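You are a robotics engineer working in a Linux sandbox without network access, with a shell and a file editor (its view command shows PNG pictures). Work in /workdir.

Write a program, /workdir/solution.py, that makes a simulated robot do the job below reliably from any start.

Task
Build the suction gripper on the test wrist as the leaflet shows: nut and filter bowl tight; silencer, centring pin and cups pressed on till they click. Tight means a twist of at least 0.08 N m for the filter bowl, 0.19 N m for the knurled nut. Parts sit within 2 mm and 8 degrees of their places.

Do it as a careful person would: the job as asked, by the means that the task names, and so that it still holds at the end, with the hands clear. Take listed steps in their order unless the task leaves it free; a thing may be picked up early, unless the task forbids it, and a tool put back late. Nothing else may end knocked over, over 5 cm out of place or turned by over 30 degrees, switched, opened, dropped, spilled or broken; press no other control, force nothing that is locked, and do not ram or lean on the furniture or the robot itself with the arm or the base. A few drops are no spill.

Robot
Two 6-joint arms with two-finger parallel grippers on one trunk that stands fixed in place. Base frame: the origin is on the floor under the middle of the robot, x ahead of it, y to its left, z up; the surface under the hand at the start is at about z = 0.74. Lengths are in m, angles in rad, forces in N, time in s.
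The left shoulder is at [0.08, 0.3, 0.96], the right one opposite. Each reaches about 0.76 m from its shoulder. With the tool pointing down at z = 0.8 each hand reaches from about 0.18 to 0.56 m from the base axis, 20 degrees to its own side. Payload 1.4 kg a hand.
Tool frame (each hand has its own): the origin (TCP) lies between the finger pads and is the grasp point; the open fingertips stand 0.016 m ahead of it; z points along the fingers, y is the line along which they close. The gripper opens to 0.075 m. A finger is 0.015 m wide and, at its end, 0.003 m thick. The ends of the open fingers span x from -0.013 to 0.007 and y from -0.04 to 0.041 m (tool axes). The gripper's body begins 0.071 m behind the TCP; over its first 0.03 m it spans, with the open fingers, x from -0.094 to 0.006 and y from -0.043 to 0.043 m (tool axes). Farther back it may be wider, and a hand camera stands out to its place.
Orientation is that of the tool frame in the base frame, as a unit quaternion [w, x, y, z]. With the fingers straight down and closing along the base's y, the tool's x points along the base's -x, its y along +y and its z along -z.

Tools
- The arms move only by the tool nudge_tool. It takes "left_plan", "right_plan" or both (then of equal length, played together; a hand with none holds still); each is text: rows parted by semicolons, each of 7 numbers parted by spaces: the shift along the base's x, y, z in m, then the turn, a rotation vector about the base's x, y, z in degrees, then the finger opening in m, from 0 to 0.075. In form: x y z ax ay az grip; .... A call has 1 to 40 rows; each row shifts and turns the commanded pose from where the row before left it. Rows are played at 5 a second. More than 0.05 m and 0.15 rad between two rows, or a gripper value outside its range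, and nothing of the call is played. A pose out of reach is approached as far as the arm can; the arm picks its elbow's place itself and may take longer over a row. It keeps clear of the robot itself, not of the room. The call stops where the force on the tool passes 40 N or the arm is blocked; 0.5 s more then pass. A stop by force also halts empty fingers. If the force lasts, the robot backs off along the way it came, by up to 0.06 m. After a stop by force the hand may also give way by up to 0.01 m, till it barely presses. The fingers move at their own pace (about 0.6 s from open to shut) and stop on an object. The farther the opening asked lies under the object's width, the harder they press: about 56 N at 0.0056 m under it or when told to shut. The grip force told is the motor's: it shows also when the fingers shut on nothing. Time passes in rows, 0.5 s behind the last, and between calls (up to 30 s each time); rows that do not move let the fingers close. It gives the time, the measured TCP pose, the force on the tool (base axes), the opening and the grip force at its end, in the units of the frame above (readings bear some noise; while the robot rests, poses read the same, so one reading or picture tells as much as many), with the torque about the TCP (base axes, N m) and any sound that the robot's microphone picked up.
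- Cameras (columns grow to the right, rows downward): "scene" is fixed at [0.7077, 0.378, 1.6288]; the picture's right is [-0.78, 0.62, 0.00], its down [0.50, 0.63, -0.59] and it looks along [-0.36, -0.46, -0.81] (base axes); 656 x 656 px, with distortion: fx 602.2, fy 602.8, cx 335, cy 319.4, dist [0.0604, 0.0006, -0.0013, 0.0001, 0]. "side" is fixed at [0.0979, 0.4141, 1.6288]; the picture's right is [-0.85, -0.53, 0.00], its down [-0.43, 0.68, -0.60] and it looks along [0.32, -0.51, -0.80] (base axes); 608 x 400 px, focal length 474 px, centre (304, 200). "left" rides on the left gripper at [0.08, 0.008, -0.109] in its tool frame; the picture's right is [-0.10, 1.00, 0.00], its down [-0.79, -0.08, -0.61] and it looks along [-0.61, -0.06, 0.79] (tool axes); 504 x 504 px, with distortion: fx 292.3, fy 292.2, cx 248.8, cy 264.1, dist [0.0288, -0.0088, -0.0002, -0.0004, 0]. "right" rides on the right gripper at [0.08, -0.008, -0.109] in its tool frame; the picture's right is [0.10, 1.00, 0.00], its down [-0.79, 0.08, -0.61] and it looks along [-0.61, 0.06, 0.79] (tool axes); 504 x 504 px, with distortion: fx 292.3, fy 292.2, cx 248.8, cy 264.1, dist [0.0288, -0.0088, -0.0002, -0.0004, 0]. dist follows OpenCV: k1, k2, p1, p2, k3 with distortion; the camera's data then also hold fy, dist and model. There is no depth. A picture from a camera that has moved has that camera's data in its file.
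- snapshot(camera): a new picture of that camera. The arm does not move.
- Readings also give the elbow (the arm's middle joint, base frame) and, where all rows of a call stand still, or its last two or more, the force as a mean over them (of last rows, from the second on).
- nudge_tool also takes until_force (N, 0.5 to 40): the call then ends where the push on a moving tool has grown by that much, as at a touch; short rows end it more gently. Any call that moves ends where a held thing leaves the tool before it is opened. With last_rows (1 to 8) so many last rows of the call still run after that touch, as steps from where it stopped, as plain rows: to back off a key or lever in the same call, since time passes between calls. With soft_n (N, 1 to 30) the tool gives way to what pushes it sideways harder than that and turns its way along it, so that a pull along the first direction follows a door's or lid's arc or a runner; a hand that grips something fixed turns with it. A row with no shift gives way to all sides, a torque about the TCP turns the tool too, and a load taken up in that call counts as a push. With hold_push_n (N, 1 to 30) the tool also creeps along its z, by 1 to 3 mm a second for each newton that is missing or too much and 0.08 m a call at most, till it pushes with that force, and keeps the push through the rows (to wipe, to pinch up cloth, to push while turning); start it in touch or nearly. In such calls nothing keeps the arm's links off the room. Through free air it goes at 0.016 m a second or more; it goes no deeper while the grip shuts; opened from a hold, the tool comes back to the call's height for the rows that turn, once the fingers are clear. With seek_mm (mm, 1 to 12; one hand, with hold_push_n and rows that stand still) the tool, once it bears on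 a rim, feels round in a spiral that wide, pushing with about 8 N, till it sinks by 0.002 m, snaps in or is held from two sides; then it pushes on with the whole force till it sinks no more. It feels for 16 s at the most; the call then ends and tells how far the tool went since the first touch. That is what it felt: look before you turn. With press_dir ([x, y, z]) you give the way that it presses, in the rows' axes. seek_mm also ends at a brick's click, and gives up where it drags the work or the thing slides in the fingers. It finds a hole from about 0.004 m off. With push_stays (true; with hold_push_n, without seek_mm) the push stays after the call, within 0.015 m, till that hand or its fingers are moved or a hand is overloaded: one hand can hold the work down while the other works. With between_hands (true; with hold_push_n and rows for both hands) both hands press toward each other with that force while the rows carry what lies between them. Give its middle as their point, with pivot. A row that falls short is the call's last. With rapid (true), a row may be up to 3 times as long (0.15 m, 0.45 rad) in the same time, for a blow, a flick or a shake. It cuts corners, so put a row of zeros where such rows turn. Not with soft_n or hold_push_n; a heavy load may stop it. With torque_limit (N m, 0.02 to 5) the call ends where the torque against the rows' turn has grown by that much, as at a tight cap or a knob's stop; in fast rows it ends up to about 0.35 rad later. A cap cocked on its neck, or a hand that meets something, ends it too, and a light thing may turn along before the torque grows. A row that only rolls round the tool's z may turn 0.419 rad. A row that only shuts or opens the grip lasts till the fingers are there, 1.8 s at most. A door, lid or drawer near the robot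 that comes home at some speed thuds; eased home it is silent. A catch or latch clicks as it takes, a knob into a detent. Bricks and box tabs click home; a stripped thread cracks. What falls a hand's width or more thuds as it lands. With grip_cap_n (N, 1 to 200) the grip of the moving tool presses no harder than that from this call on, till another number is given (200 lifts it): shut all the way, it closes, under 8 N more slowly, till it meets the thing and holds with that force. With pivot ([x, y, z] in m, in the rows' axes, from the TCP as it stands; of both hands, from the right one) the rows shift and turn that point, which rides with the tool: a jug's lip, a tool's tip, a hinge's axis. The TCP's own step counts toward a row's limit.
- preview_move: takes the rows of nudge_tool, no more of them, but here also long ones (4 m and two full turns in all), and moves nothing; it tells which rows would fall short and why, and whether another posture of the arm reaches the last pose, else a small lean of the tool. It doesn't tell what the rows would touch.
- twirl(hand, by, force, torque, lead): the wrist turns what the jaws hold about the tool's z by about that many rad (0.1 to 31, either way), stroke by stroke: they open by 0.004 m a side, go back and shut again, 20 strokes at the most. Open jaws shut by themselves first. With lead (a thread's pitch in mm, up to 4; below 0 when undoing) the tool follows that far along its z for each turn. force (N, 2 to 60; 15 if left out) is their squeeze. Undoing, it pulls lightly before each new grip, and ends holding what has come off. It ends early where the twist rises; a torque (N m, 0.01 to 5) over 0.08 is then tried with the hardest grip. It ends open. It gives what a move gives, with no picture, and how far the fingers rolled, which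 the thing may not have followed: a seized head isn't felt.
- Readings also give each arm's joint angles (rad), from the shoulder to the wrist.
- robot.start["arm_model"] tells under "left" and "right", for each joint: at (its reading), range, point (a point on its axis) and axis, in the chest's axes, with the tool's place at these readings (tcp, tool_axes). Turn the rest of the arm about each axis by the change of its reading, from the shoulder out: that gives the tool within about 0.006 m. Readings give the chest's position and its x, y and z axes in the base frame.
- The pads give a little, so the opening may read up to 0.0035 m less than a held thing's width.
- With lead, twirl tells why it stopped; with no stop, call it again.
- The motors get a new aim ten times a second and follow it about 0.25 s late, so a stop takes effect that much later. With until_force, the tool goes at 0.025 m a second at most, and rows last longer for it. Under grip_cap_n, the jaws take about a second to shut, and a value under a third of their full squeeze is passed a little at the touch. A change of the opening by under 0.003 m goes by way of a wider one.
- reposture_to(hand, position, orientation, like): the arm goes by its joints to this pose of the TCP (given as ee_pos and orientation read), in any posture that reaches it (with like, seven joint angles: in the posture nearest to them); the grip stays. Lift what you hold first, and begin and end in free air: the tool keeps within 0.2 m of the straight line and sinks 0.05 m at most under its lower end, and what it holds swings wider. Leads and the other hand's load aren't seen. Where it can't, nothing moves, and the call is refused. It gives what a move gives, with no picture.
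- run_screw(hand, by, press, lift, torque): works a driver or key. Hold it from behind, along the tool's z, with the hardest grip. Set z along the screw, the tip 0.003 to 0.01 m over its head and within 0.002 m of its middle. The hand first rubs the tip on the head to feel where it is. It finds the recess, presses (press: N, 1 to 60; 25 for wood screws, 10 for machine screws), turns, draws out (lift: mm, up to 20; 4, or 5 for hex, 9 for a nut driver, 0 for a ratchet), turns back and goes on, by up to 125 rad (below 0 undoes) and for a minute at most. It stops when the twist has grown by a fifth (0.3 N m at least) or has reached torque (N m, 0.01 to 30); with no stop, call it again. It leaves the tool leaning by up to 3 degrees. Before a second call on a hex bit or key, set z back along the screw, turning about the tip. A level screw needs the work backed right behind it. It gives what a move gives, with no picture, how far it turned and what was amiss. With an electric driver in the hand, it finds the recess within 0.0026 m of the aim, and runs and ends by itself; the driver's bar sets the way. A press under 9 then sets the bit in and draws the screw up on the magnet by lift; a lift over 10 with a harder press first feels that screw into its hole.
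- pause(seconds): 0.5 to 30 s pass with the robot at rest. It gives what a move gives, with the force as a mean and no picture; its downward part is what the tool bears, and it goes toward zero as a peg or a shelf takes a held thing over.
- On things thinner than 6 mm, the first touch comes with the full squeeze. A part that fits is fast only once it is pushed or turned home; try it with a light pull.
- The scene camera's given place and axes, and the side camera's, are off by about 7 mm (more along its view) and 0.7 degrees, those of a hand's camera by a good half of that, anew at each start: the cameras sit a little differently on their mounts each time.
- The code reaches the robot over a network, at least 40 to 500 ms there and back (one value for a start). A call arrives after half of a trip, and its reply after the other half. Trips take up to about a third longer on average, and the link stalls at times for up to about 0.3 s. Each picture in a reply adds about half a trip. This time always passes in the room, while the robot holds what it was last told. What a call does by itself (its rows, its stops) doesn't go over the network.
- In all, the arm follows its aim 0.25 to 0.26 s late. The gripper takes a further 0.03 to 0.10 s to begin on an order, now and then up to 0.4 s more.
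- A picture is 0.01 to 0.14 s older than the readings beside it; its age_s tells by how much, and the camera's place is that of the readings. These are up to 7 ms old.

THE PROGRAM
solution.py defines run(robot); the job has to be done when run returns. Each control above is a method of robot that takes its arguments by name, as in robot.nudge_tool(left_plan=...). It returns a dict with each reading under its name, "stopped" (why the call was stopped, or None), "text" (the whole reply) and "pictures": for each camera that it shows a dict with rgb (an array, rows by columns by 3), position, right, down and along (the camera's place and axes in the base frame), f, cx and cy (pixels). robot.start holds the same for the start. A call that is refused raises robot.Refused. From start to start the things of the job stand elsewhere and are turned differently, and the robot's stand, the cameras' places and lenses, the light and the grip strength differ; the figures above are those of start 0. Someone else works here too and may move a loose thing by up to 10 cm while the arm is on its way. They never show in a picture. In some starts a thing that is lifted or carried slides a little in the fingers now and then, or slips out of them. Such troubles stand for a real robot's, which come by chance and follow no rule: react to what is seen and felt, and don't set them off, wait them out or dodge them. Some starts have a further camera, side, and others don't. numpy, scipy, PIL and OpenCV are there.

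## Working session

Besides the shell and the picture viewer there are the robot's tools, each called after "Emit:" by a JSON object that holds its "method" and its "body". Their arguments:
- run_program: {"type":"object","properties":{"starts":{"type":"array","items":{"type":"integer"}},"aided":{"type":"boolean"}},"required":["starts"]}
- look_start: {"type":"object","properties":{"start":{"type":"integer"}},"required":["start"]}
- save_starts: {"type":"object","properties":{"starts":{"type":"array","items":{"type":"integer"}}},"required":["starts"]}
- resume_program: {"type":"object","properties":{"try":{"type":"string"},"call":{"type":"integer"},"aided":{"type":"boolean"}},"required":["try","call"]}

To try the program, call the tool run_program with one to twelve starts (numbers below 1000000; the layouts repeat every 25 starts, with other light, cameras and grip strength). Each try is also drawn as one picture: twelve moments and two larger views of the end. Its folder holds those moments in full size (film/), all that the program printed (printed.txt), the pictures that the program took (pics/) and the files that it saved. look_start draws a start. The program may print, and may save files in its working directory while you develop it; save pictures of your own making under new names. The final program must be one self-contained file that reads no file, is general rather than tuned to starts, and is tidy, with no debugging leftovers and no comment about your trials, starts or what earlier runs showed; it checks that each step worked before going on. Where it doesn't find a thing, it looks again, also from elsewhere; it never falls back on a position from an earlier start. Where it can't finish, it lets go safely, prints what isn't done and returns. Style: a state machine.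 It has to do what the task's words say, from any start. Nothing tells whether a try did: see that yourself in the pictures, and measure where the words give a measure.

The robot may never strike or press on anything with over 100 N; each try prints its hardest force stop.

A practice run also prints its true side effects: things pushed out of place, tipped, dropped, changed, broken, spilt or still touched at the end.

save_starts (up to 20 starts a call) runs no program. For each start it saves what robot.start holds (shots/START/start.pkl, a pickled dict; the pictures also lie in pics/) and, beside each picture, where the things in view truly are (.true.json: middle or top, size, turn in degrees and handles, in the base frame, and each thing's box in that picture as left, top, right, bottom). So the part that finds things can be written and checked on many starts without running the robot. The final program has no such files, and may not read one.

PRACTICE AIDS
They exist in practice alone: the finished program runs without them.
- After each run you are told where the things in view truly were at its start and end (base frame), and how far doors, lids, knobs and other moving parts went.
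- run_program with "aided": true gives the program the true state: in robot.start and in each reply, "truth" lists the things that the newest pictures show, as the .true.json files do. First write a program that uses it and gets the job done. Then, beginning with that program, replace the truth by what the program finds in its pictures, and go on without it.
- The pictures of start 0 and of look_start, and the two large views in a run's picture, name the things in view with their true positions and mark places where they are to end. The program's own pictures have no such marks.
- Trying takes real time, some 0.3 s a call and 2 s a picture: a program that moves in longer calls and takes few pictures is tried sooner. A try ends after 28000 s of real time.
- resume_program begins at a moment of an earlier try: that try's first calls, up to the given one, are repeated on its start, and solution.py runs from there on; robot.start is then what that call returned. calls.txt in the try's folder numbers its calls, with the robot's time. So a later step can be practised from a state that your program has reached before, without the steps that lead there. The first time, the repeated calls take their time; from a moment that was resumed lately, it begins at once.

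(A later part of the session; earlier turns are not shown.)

Emit:
{"method": "run_program", "body": {"starts": [319,323,308,202,209,212,213,215,216,314], "aided": true}}

```text
start 319: the program ran to its end; ended at 369 s after 251 calls; force stops 0; side effects: none; picture: runs/040_start319/film.png
truly, at the start (base frame, m): coupling middle [0.31, -0.098, 0.749], turned -30.0 degrees; ejector body middle [0.564, -0.159, 0.762], turned -143.0 degrees; nozzle cartridge middle [0.627, -0.344, 0.755], turned 32.0 degrees; filter element middle [0.439, -0.491, 0.75], turned 180.0 degrees; manifold middle [0.297, 0.038, 0.746], turned 63.0 degrees; keeper plate middle [0.487, -0.024, 0.744], turned 20.0 degrees; cup stem middle [0.372, -0.226, 0.762], turned -62.0 degrees; cup stem middle [0.573, -0.277, 0.762], turned -68.0 degrees; cup stem middle [0.621, -0.482, 0.762], turned -12.0 degrees; cup stem middle [0.426, -0.446, 0.762], turned 135.0 degrees; silencer middle [0.406, -0.154, 0.754], turned -72.0 degrees; filter bowl middle [0.604, -0.418, 0.757], turned -69.0 degrees; knurled nut middle [0.335, -0.354, 0.751], turned -76.0 degrees; centring pin middle [0.544, -0.571, 0.752], turned 128.0 degrees; suction cup middle [0.375, -0.444, 0.751], turned 75.0 degrees; suction cup middle [0.62, -0.54, 0.751], turned -172.0 degrees
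truly, at the end (base frame, m): coupling middle [0.31, -0.098, 0.749], turned -30.0 degrees; ejector body middle [0.485, 0.016, 0.762], turned -121.0 degrees; nozzle cartridge middle [0.404, -0.085, 0.755], turned 22.0 degrees; manifold middle [0.285, 0.016, 0.746], turned 0.0 degrees; keeper plate middle [0.285, -0.443, 0.744], turned -60.0 degrees; cup stem middle [0.372, -0.226, 0.762], turned -62.0 degrees; cup stem middle [0.573, -0.277, 0.762], turned -68.0 degrees; cup stem middle [0.382, -0.029, 0.762], turned 29.0 degrees; cup stem middle [0.401, -0.422, 0.762], turned 137.0 degrees; silencer middle [0.443, -0.165, 0.754], turned -61.0 degrees; filter bowl middle [0.604, -0.418, 0.757], turned -69.0 degrees; knurled nut middle [0.335, -0.354, 0.751], turned -76.0 degrees; centring pin middle [0.544, -0.571, 0.752], turned 128.0 degrees; suction cup middle [0.301, -0.603, 0.751], turned 41.0 degrees; suction cup middle [0.62, -0.54, 0.751], turned -172.0 degrees; suction cup middle [0.42, -0.581, 0.751], turned -155.0 degrees
CAPPED
calls 251 sim 369.4 cpu 27

start 323: the program ran to its end; ended at 445 s after 251 calls; force stops 0; side effects: vg nozzle is still touched; picture: runs/040_start323/film.png
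truly, at the start (base frame, m): coupling middle [0.307, 0.019, 0.749], turned -39.0 degrees; ejector body middle [0.403, 0.199, 0.762], turned 178.0 degrees; nozzle cartridge middle [0.493, -0.188, 0.755], turned -129.0 degrees; filter element middle [0.588, -0.207, 0.75], turned 145.0 degrees; manifold middle [0.387, 0.349, 0.746], turned -106.0 degrees; keeper plate middle [0.684, 0.258, 0.744], turned 53.0 degrees; cup stem middle [0.603, 0.06, 0.762], turned -151.0 degrees; cup stem middle [0.469, 0.137, 0.762], turned -103.0 degrees; cup stem middle [0.353, -0.287, 0.762], turned 99.0 degrees; cup stem middle [0.299, -0.285, 0.762], turned -56.0 degrees; silencer middle [0.616, -0.144, 0.754], turned 44.0 degrees; filter bowl middle [0.614, -0.016, 0.757], turned -106.0 degrees; knurled nut middle [0.374, -0.065, 0.751], turned -128.0 degrees; centring pin middle [0.457, -0.108, 0.752], turned -13.0 degrees; suction cup middle [0.582, -0.065, 0.751], turned 93.0 degrees; suction cup middle [0.414, -0.201, 0.751], turned -48.0 degrees
truly, at the end (base frame, m): coupling middle [0.323, 0.017, 0.749], turned -45.0 degrees; ejector body middle [0.407, 0.188, 0.762], turned -176.0 degrees; nozzle cartridge middle [0.402, -0.124, 0.781], turned -121.0 degrees; filter element middle [0.588, -0.207, 0.75], turned 145.0 degrees; manifold middle [0.444, 0.316, 0.746], turned -90.0 degrees; keeper plate middle [0.684, 0.258, 0.744], turned 53.0 degrees; cup stem middle [0.344, -0.126, 0.762], turned 130.0 degrees; cup stem middle [0.469, 0.137, 0.762], turned -103.0 degrees; cup stem middle [0.353, -0.287, 0.762], turned 99.0 degrees; cup stem middle [0.304, -0.061, 0.762], turned -16.0 degrees; silencer middle [0.616, -0.144, 0.754], turned 44.0 degrees; filter bowl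 middle [0.614, -0.016, 0.757], turned -106.0 degrees; knurled nut middle [0.374, -0.065, 0.751], turned -128.0 degrees; centring pin middle [0.445, -0.323, 0.752], turned -38.0 degrees; suction cup middle [0.582, -0.065, 0.751], turned 93.0 degrees; suction cup middle [0.414, -0.201, 0.751], turned -48.0 degrees
Setback: stopped in row 7 (left hand): the held thing left the tool; the commanded pose is now the measured one.
CAPPED
calls 251 sim 444.3 cpu 36

start 308: the program ran to its end; ended at 354 s after 251 calls; force stops 0; side effects: none; picture: runs/040_start308/film.png
truly, at the start (base frame, m): coupling middle [0.295, 0.145, 0.749], turned -125.0 degrees; ejector body middle [0.467, 0.1, 0.762], turned -53.0 degrees; nozzle cartridge middle [0.286, -0.441, 0.755], turned 179.0 degrees; filter element middle [0.581, -0.439, 0.75], turned 134.0 degrees; manifold middle [0.345, 0.032, 0.746], turned 177.0 degrees; keeper plate middle [0.313, -0.069, 0.744], turned -154.0 degrees; cup stem middle [0.402, -0.462, 0.762], turned 55.0 degrees; cup stem middle [0.315, -0.373, 0.762], turned -11.0 degrees; cup stem middle [0.337, -0.247, 0.762], turned -1.0 degrees; cup stem middle [0.581, -0.271, 0.762], turned -14.0 degrees; silencer middle [0.39, -0.035, 0.754], turned 153.0 degrees; filter bowl middle [0.49, -0.09, 0.757], turned -165.0 degrees; knurled nut middle [0.456, -0.345, 0.751], turned -52.0 degrees; centring pin middle [0.264, -0.251, 0.752], turned 87.0 degrees; suction cup middle [0.344, -0.157, 0.751], turned -137.0 degrees; suction cup middle [0.263, -0.183, 0.751], turned -45.0 degrees
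truly, at the end (base frame, m): coupling middle [0.424, 0.117, 0.749], turned -75.0 degrees; ejector body middle [0.485, 0.018, 0.762], turned -136.0 degrees; nozzle cartridge middle [0.403, -0.383, 0.755], turned -144.0 degrees; filter element middle [0.382, -0.523, 0.75], turned 98.0 degrees; manifold middle [0.345, 0.032, 0.746], turned 177.0 degrees; keeper plate middle [0.313, -0.069, 0.744], turned -154.0 degrees; cup stem middle [0.315, -0.373, 0.762], turned -11.0 degrees; cup stem middle [0.337, -0.247, 0.762], turned -1.0 degrees; cup stem middle [0.581, -0.271, 0.762], turned -14.0 degrees; silencer middle [0.39, -0.035, 0.754], turned 153.0 degrees; filter bowl middle [0.49, -0.09, 0.757], turned -165.0 degrees; knurled nut middle [0.456, -0.345, 0.751], turned -52.0 degrees; centring pin middle [0.443, -0.522, 0.752], turned 8.0 degrees; suction cup middle [0.322, -0.482, 0.751], turned 133.0 degrees; suction cup middle [0.263, -0.183, 0.751], turned -45.0 degrees; suction cup middle [0.337, -0.297, 0.751], turned -23.0 degrees
Setback: the hand doesn't get down to the manifold.
CAPPED
calls 251 sim 354.4 cpu 26

start 202: the program ran to its end; ended at 437 s after 251 calls; force stops 0; side effects: vg cup3 is still touched; picture: runs/040_start202/film.png
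truly, at the start (base frame, m): coupling middle [0.478, -0.052, 0.749], turned 158.0 degrees; ejector body middle [0.59, -0.04, 0.762], turned 67.0 degrees; nozzle cartridge middle [0.345, -0.375, 0.755], turned -135.0 degrees; filter element middle [0.306, -0.353, 0.75], turned 160.0 degrees; manifold middle [0.299, 0.124, 0.746], turned 42.0 degrees; keeper plate middle [0.613, 0.11, 0.744], turned -26.0 degrees; cup stem middle [0.32, -0.204, 0.762], turned 88.0 degrees; cup stem middle [0.298, -0.404, 0.762], turned -52.0 degrees; cup stem middle [0.278, -0.215, 0.762], turned -116.0 degrees; cup stem middle [0.6, -0.208, 0.762], turned -115.0 degrees; silencer middle [0.434, -0.354, 0.754], turned 11.0 degrees; filter bowl middle [0.387, -0.271, 0.757], turned -43.0 degrees; knurled nut middle [0.49, 0.05, 0.751], turned 20.0 degrees; centring pin middle [0.382, -0.501, 0.752], turned -133.0 degrees; suction cup middle [0.259, -0.485, 0.751], turned 35.0 degrees; suction cup middle [0.581, -0.269, 0.751], turned -37.0 degrees
truly, at the end (base frame, m): coupling middle [0.484, -0.042, 0.749], turned -150.0 degrees; ejector body middle [0.59, -0.04, 0.762], turned 67.0 degrees; nozzle cartridge middle [0.345, -0.375, 0.755], turned -135.0 degrees; filter element middle [0.364, -0.141, 0.75], turned -148.0 degrees; manifold middle [0.344, -0.003, 0.746], turned 0.0 degrees; keeper plate middle [0.613, 0.11, 0.744], turned -26.0 degrees; cup stem middle [0.32, -0.204, 0.762], turned 88.0 degrees; cup stem middle [0.298, -0.404, 0.762], turned -52.0 degrees; cup stem middle [0.278, -0.215, 0.762], turned -116.0 degrees; cup stem middle [0.6, -0.208, 0.762], turned -115.0 degrees; silencer middle [0.419, -0.342, 0.754], turned 28.0 degrees; filter bowl middle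 [0.359, -0.284, 0.757], turned -48.0 degrees; knurled nut middle [0.445, 0.036, 0.751], turned 19.0 degrees; centring pin middle [0.404, -0.082, 0.752], turned -62.0 degrees; suction cup middle [0.383, -0.521, 0.751], turned 74.0 degrees; suction cup middle [0.581, -0.269, 0.751], turned -37.0 degrees
CAPPED
calls 251 sim 436.1 cpu 35

start 209: the program ran to its end; ended at 350 s after 251 calls; force stops 0; side effects: none; picture: runs/040_start209/film.png
truly, at the start (base frame, m): coupling middle [0.279, -0.218, 0.749], turned -41.0 degrees; ejector body middle [0.528, -0.067, 0.762], turned -159.0 degrees; nozzle cartridge middle [0.324, -0.597, 0.755], turned 147.0 degrees; filter element middle [0.232, -0.528, 0.75], turned 116.0 degrees; manifold middle [0.244, -0.068, 0.746], turned 14.0 degrees; keeper plate middle [0.387, -0.086, 0.744], turned -36.0 degrees; cup stem middle [0.533, -0.327, 0.762], turned 74.0 degrees; cup stem middle [0.365, -0.179, 0.762], turned 99.0 degrees; cup stem middle [0.355, -0.43, 0.762], turned 4.0 degrees; cup stem middle [0.513, -0.45, 0.762], turned 1.0 degrees; silencer middle [0.379, -0.551, 0.754], turned -112.0 degrees; filter bowl middle [0.266, -0.665, 0.757], turned -170.0 degrees; knurled nut middle [0.396, -0.246, 0.751], turned -95.0 degrees; centring pin middle [0.228, -0.319, 0.752], turned -11.0 degrees; suction cup middle [0.549, -0.507, 0.751], turned -47.0 degrees; suction cup middle [0.54, -0.375, 0.751], turned 171.0 degrees
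truly, at the end (base frame, m): coupling middle [0.356, -0.634, 0.749], turned -135.0 degrees; ejector body middle [0.545, -0.159, 0.762], turned -163.0 degrees; nozzle cartridge middle [0.43, -0.175, 0.755], turned -136.0 degrees; filter element middle [0.394, -0.572, 0.75], turned 97.0 degrees; manifold middle [0.244, -0.068, 0.746], turned 14.0 degrees; keeper plate middle [0.387, -0.086, 0.744], turned -36.0 degrees; cup stem middle [0.275, -0.593, 0.762], turned 35.0 degrees; cup stem middle [0.365, -0.179, 0.762], turned 99.0 degrees; cup stem middle [0.355, -0.43, 0.762], turned 4.0 degrees; cup stem middle [0.513, -0.45, 0.762], turned 1.0 degrees; silencer middle [0.33, -0.234, 0.754], turned -54.0 degrees; filter bowl middle [0.266, -0.665, 0.757], turned -170.0 degrees; knurled nut middle [0.208, -0.18, 0.751], turned -106.0 degrees; centring pin middle [0.31, -0.156, 0.752], turned 103.0 degrees; suction cup middle [0.393, -0.493, 0.751], turned -68.0 degrees; suction cup middle [0.54, -0.375, 0.751], turned 171.0 degrees
Setback: the ejector body isn't where it was.
Setback: the knurled nut has left the fingers.
Setback: stopped in row 1 (right hand): the held thing left the tool; the commanded pose is now the measured one.
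Setback: the hand doesn't get down to the manifold.
CAPPED
calls 251 sim 349.7 cpu 33

start 212: the program ran to its end; ended at 385 s after 251 calls; force stops 0; side effects: none; picture: runs/040_start212/film.png
truly, at the start (base frame, m): coupling middle [0.6, 0.058, 0.749], turned -173.0 degrees; ejector body middle [0.418, 0.126, 0.762], turned -128.0 degrees; nozzle cartridge middle [0.546, -0.15, 0.755], turned 66.0 degrees; filter element middle [0.252, -0.328, 0.75], turned -79.0 degrees; manifold middle [0.419, 0.303, 0.746], turned -133.0 degrees; keeper plate middle [0.625, 0.233, 0.744], turned 44.0 degrees; cup stem middle [0.487, -0.3, 0.762], turned -142.0 degrees; cup stem middle [0.592, -0.038, 0.762], turned -118.0 degrees; cup stem middle [0.591, -0.195, 0.762], turned -156.0 degrees; cup stem middle [0.412, -0.322, 0.762], turned -155.0 degrees; silencer middle [0.418, -0.281, 0.754], turned -161.0 degrees; filter bowl middle [0.469, -0.12, 0.757], turned 96.0 degrees; knurled nut middle [0.275, 0.009, 0.751], turned 172.0 degrees; centring pin middle [0.392, -0.197, 0.752], turned -178.0 degrees; suction cup middle [0.323, -0.145, 0.751], turned 51.0 degrees; suction cup middle [0.336, 0.009, 0.751], turned -7.0 degrees
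truly, at the end (base frame, m): coupling middle [0.6, 0.058, 0.749], turned -173.0 degrees; ejector body middle [0.418, 0.126, 0.762], turned -128.0 degrees; nozzle cartridge middle [0.337, -0.262, 0.755], turned 47.0 degrees; filter element middle [0.302, -0.067, 0.75], turned 31.0 degrees; manifold middle [0.419, 0.303, 0.746], turned -133.0 degrees; keeper plate middle [0.625, 0.233, 0.744], turned 44.0 degrees; cup stem middle [0.487, -0.3, 0.762], turned -142.0 degrees; cup stem middle [0.592, -0.038, 0.762], turned -118.0 degrees; cup stem middle [0.382, -0.325, 0.762], turned 164.0 degrees; cup stem middle [0.402, -0.124, 0.762], turned -120.0 degrees; silencer middle [0.418, -0.281, 0.754], turned -161.0 degrees; filter bowl middle [0.469, -0.12, 0.757], turned 96.0 degrees; knurled nut middle [0.275, 0.009, 0.751], turned 172.0 degrees; centring pin middle [0.302, -0.222, 0.752], turned -138.0 degrees; suction cup middle [0.323, -0.145, 0.751], turned 51.0 degrees; suction cup middle [0.336, 0.009, 0.751], turned -7.0 degrees
Setback: the hand doesn't get down to the manifold.
CAPPED
calls 251 sim 384.6 cpu 45

start 213: the program ran to its end; ended at 374 s after 251 calls; force stops 0; side effects: none; picture: runs/040_start213/film.png
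truly, at the start (base frame, m): coupling middle [0.334, -0.071, 0.749], turned -134.0 degrees; ejector body middle [0.36, 0.186, 0.762], turned -7.0 degrees; nozzle cartridge middle [0.598, 0.025, 0.755], turned 131.0 degrees; filter element middle [0.61, -0.059, 0.75], turned 135.0 degrees; manifold middle [0.353, 0.338, 0.746], turned 105.0 degrees; keeper plate middle [0.552, 0.187, 0.744], turned -80.0 degrees; cup stem middle [0.239, -0.194, 0.762], turned -121.0 degrees; cup stem middle [0.402, -0.214, 0.762], turned -143.0 degrees; cup stem middle [0.464, -0.162, 0.762], turned 18.0 degrees; cup stem middle [0.576, -0.274, 0.762], turned -4.0 degrees; silencer middle [0.245, 0.133, 0.754], turned -93.0 degrees; filter bowl middle [0.3, -0.262, 0.757], turned -171.0 degrees; knurled nut middle [0.46, 0.312, 0.751], turned 52.0 degrees; centring pin middle [0.679, -0.313, 0.752], turned -161.0 degrees; suction cup middle [0.406, -0.003, 0.751], turned 12.0 degrees; suction cup middle [0.358, -0.178, 0.751], turned 105.0 degrees
truly, at the end (base frame, m): coupling middle [0.334, -0.071, 0.749], turned -134.0 degrees; ejector body middle [0.402, 0.217, 0.762], turned -15.0 degrees; nozzle cartridge middle [0.598, 0.025, 0.755], turned 131.0 degrees; filter element middle [0.388, 0.102, 0.75], turned 172.0 degrees; manifold middle [0.353, 0.338, 0.746], turned 105.0 degrees; keeper plate middle [0.325, 0.138, 0.744], turned -135.0 degrees; cup stem middle [0.239, -0.194, 0.762], turned -121.0 degrees; cup stem middle [0.402, -0.214, 0.762], turned -143.0 degrees; cup stem middle [0.441, -0.145, 0.762], turned 20.0 degrees; cup stem middle [0.576, -0.274, 0.762], turned -4.0 degrees; silencer middle [0.384, 0.057, 0.754], turned -57.0 degrees; filter bowl middle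 [0.3, -0.262, 0.757], turned -171.0 degrees; knurled nut middle [0.466, 0.318, 0.751], turned 62.0 degrees; centring pin middle [0.679, -0.313, 0.752], turned -161.0 degrees; suction cup middle [0.406, -0.003, 0.751], turned 12.0 degrees; suction cup middle [0.358, -0.178, 0.751], turned 105.0 degrees
CAPPED
calls 251 sim 374.0 cpu 28

start 215: the program ran to its end; ended at 331 s after 251 calls; force stops 0; side effects: none; picture: runs/040_start215/film.png
truly, at the start (base frame, m): coupling middle [0.318, 0.017, 0.749], turned 90.0 degrees; ejector body middle [0.31, 0.114, 0.762], turned -13.0 degrees; nozzle cartridge middle [0.424, -0.312, 0.755], turned 153.0 degrees; filter element middle [0.333, -0.254, 0.75], turned -141.0 degrees; manifold middle [0.503, 0.181, 0.746], turned 8.0 degrees; keeper plate middle [0.63, 0.263, 0.744], turned 30.0 degrees; cup stem middle [0.596, 0.034, 0.762], turned -90.0 degrees; cup stem middle [0.429, -0.27, 0.762], turned -18.0 degrees; cup stem middle [0.469, -0.191, 0.762], turned -160.0 degrees; cup stem middle [0.605, -0.281, 0.762], turned 80.0 degrees; silencer middle [0.285, -0.231, 0.754], turned -128.0 degrees; filter bowl middle [0.369, -0.058, 0.757], turned 48.0 degrees; knurled nut middle [0.302, 0.298, 0.751], turned -56.0 degrees; centring pin middle [0.464, -0.253, 0.752], turned -77.0 degrees; suction cup middle [0.447, 0.107, 0.751], turned -27.0 degrees; suction cup middle [0.27, -0.133, 0.751], turned -105.0 degrees
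truly, at the end (base frame, m): coupling middle [0.318, 0.017, 0.749], turned 90.0 degrees; ejector body middle [0.31, 0.114, 0.762], turned -13.0 degrees; nozzle cartridge middle [0.403, -0.323, 0.755], turned 163.0 degrees; filter element middle [0.381, -0.226, 0.75], turned -135.0 degrees; manifold middle [0.503, 0.177, 0.746], turned 30.0 degrees; keeper plate middle [0.383, 0.196, 0.744], turned -30.0 degrees; cup stem middle [0.596, 0.034, 0.762], turned -90.0 degrees; cup stem middle [0.429, -0.27, 0.762], turned -18.0 degrees; cup stem middle [0.469, -0.191, 0.762], turned -160.0 degrees; cup stem middle [0.342, -0.284, 0.762], turned 71.0 degrees; silencer middle [0.423, -0.204, 0.754], turned -150.0 degrees; filter bowl middle [0.369, -0.058, 0.757], turned 48.0 degrees; knurled nut middle [0.302, 0.298, 0.751], turned -56.0 degrees; centring pin middle [0.464, -0.253, 0.752], turned -77.0 degrees; suction cup middle [0.464, 0.318, 0.751], turned 0.0 degrees; suction cup middle [0.27, -0.133, 0.751], turned -105.0 degrees
CAPPED
calls 251 sim 331.0 cpu 27

start 216: the program ran to its end; ended at 456 s after 251 calls; force stops 0; side effects: none; picture: runs/040_start216/film.png
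truly, at the start (base frame, m): coupling middle [0.333, 0.235, 0.749], turned -170.0 degrees; ejector body middle [0.348, 0.372, 0.762], turned -28.0 degrees; nozzle cartridge middle [0.455, -0.041, 0.755], turned 85.0 degrees; filter element middle [0.394, 0.24, 0.75], turned 134.0 degrees; manifold middle [0.326, 0.067, 0.746], turned -17.0 degrees; keeper plate middle [0.589, 0.274, 0.744], turned 176.0 degrees; cup stem middle [0.581, 0.116, 0.762], turned -63.0 degrees; cup stem middle [0.253, -0.203, 0.762], turned 96.0 degrees; cup stem middle [0.407, 0.176, 0.762], turned -130.0 degrees; cup stem middle [0.587, 0.042, 0.762], turned -36.0 degrees; silencer middle [0.632, -0.221, 0.754], turned -16.0 degrees; filter bowl middle [0.43, 0.005, 0.757], turned 164.0 degrees; knurled nut middle [0.525, 0.403, 0.751], turned 146.0 degrees; centring pin middle [0.391, -0.181, 0.752], turned -21.0 degrees; suction cup middle [0.348, -0.041, 0.751], turned 54.0 degrees; suction cup middle [0.34, -0.129, 0.751], turned -62.0 degrees
truly, at the end (base frame, m): coupling middle [0.333, 0.235, 0.749], turned -170.0 degrees; ejector body middle [0.348, 0.372, 0.762], turned -28.0 degrees; nozzle cartridge middle [0.442, -0.223, 0.755], turned 66.0 degrees; filter element middle [0.421, 0.257, 0.75], turned 132.0 degrees; manifold middle [0.326, 0.067, 0.746], turned -17.0 degrees; keeper plate middle [0.507, 0.298, 0.744], turned 179.0 degrees; cup stem middle [0.581, 0.116, 0.762], turned -63.0 degrees; cup stem middle [0.4, -0.084, 0.762], turned 64.0 degrees; cup stem middle [0.407, 0.176, 0.762], turned -130.0 degrees; cup stem middle [0.587, 0.042, 0.762], turned -36.0 degrees; silencer middle [0.384, 0.018, 0.754], turned 33.0 degrees; filter bowl middle [0.43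, 0.005, 0.757], turned 164.0 degrees; knurled nut middle [0.525, 0.403, 0.751], turned 146.0 degrees; centring pin middle [0.422, -0.045, 0.752], turned 0.0 degrees; suction cup middle [0.348, -0.041, 0.751], turned 54.0 degrees; suction cup middle [0.34, -0.129, 0.751], turned -62.0 degrees
Setback: the hand doesn't get down to the cup stem.
Setback: the hand doesn't get down to the manifold.
CAPPED
calls 251 sim 455.4 cpu 30

start 314: the program ran to its end; ended at 367 s after 251 calls; force stops 0; side effects: none; picture: runs/040_start314/film.png
truly, at the start (base frame, m): coupling middle [0.347, -0.044, 0.749], turned 96.0 degrees; ejector body middle [0.461, -0.13, 0.762], turned 177.0 degrees; nozzle cartridge middle [0.34, -0.347, 0.755], turned -39.0 degrees; filter element middle [0.352, -0.167, 0.75], turned -14.0 degrees; manifold middle [0.289, 0.111, 0.746], turned 35.0 degrees; keeper plate middle [0.451, 0.16, 0.744], turned 52.0 degrees; cup stem middle [0.332, -0.215, 0.762], turned 105.0 degrees; cup stem middle [0.514, 0.051, 0.762], turned -74.0 degrees; cup stem middle [0.593, -0.105, 0.762], turned 143.0 degrees; cup stem middle [0.601, -0.027, 0.762], turned -110.0 degrees; silencer middle [0.549, 0.102, 0.754], turned 56.0 degrees; filter bowl middle [0.45, -0.2, 0.757], turned 172.0 degrees; knurled nut middle [0.567, 0.21, 0.751], turned -75.0 degrees; centring pin middle [0.414, -0.328, 0.752], turned -155.0 degrees; suction cup middle [0.281, -0.296, 0.751], turned -43.0 degrees; suction cup middle [0.613, -0.39, 0.751], turned 158.0 degrees
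truly, at the end (base frame, m): coupling middle [0.323, -0.015, 0.749], turned -30.0 degrees; ejector body middle [0.461, -0.13, 0.762], turned 177.0 degrees; nozzle cartridge middle [0.382, -0.374, 0.755], turned -25.0 degrees; filter element middle [0.352, -0.167, 0.75], turned -14.0 degrees; manifold middle [0.275, 0.102, 0.746], turned 27.0 degrees; keeper plate middle [0.451, 0.16, 0.744], turned 52.0 degrees; cup stem middle [0.332, -0.215, 0.762], turned 105.0 degrees; cup stem middle [0.514, 0.051, 0.762], turned -74.0 degrees; cup stem middle [0.443, -0.373, 0.762], turned 112.0 degrees; cup stem middle [0.601, -0.027, 0.762], turned -110.0 degrees; silencer middle [0.305, 0.055, 0.754], turned 42.0 degrees; filter bowl middle [0.282, -0.154, 0.757], turned -162.0 degrees; knurled nut middle [0.567, 0.21, 0.751], turned -75.0 degrees; centring pin middle [0.344, -0.092, 0.752], turned -90.0 degrees; suction cup middle [0.281, -0.296, 0.751], turned -43.0 degrees; suction cup middle [0.613, -0.39, 0.751], turned 158.0 degrees
Setback: the fingers missed the manifold.
CAPPED
calls 251 sim 367.0 cpu 35
```

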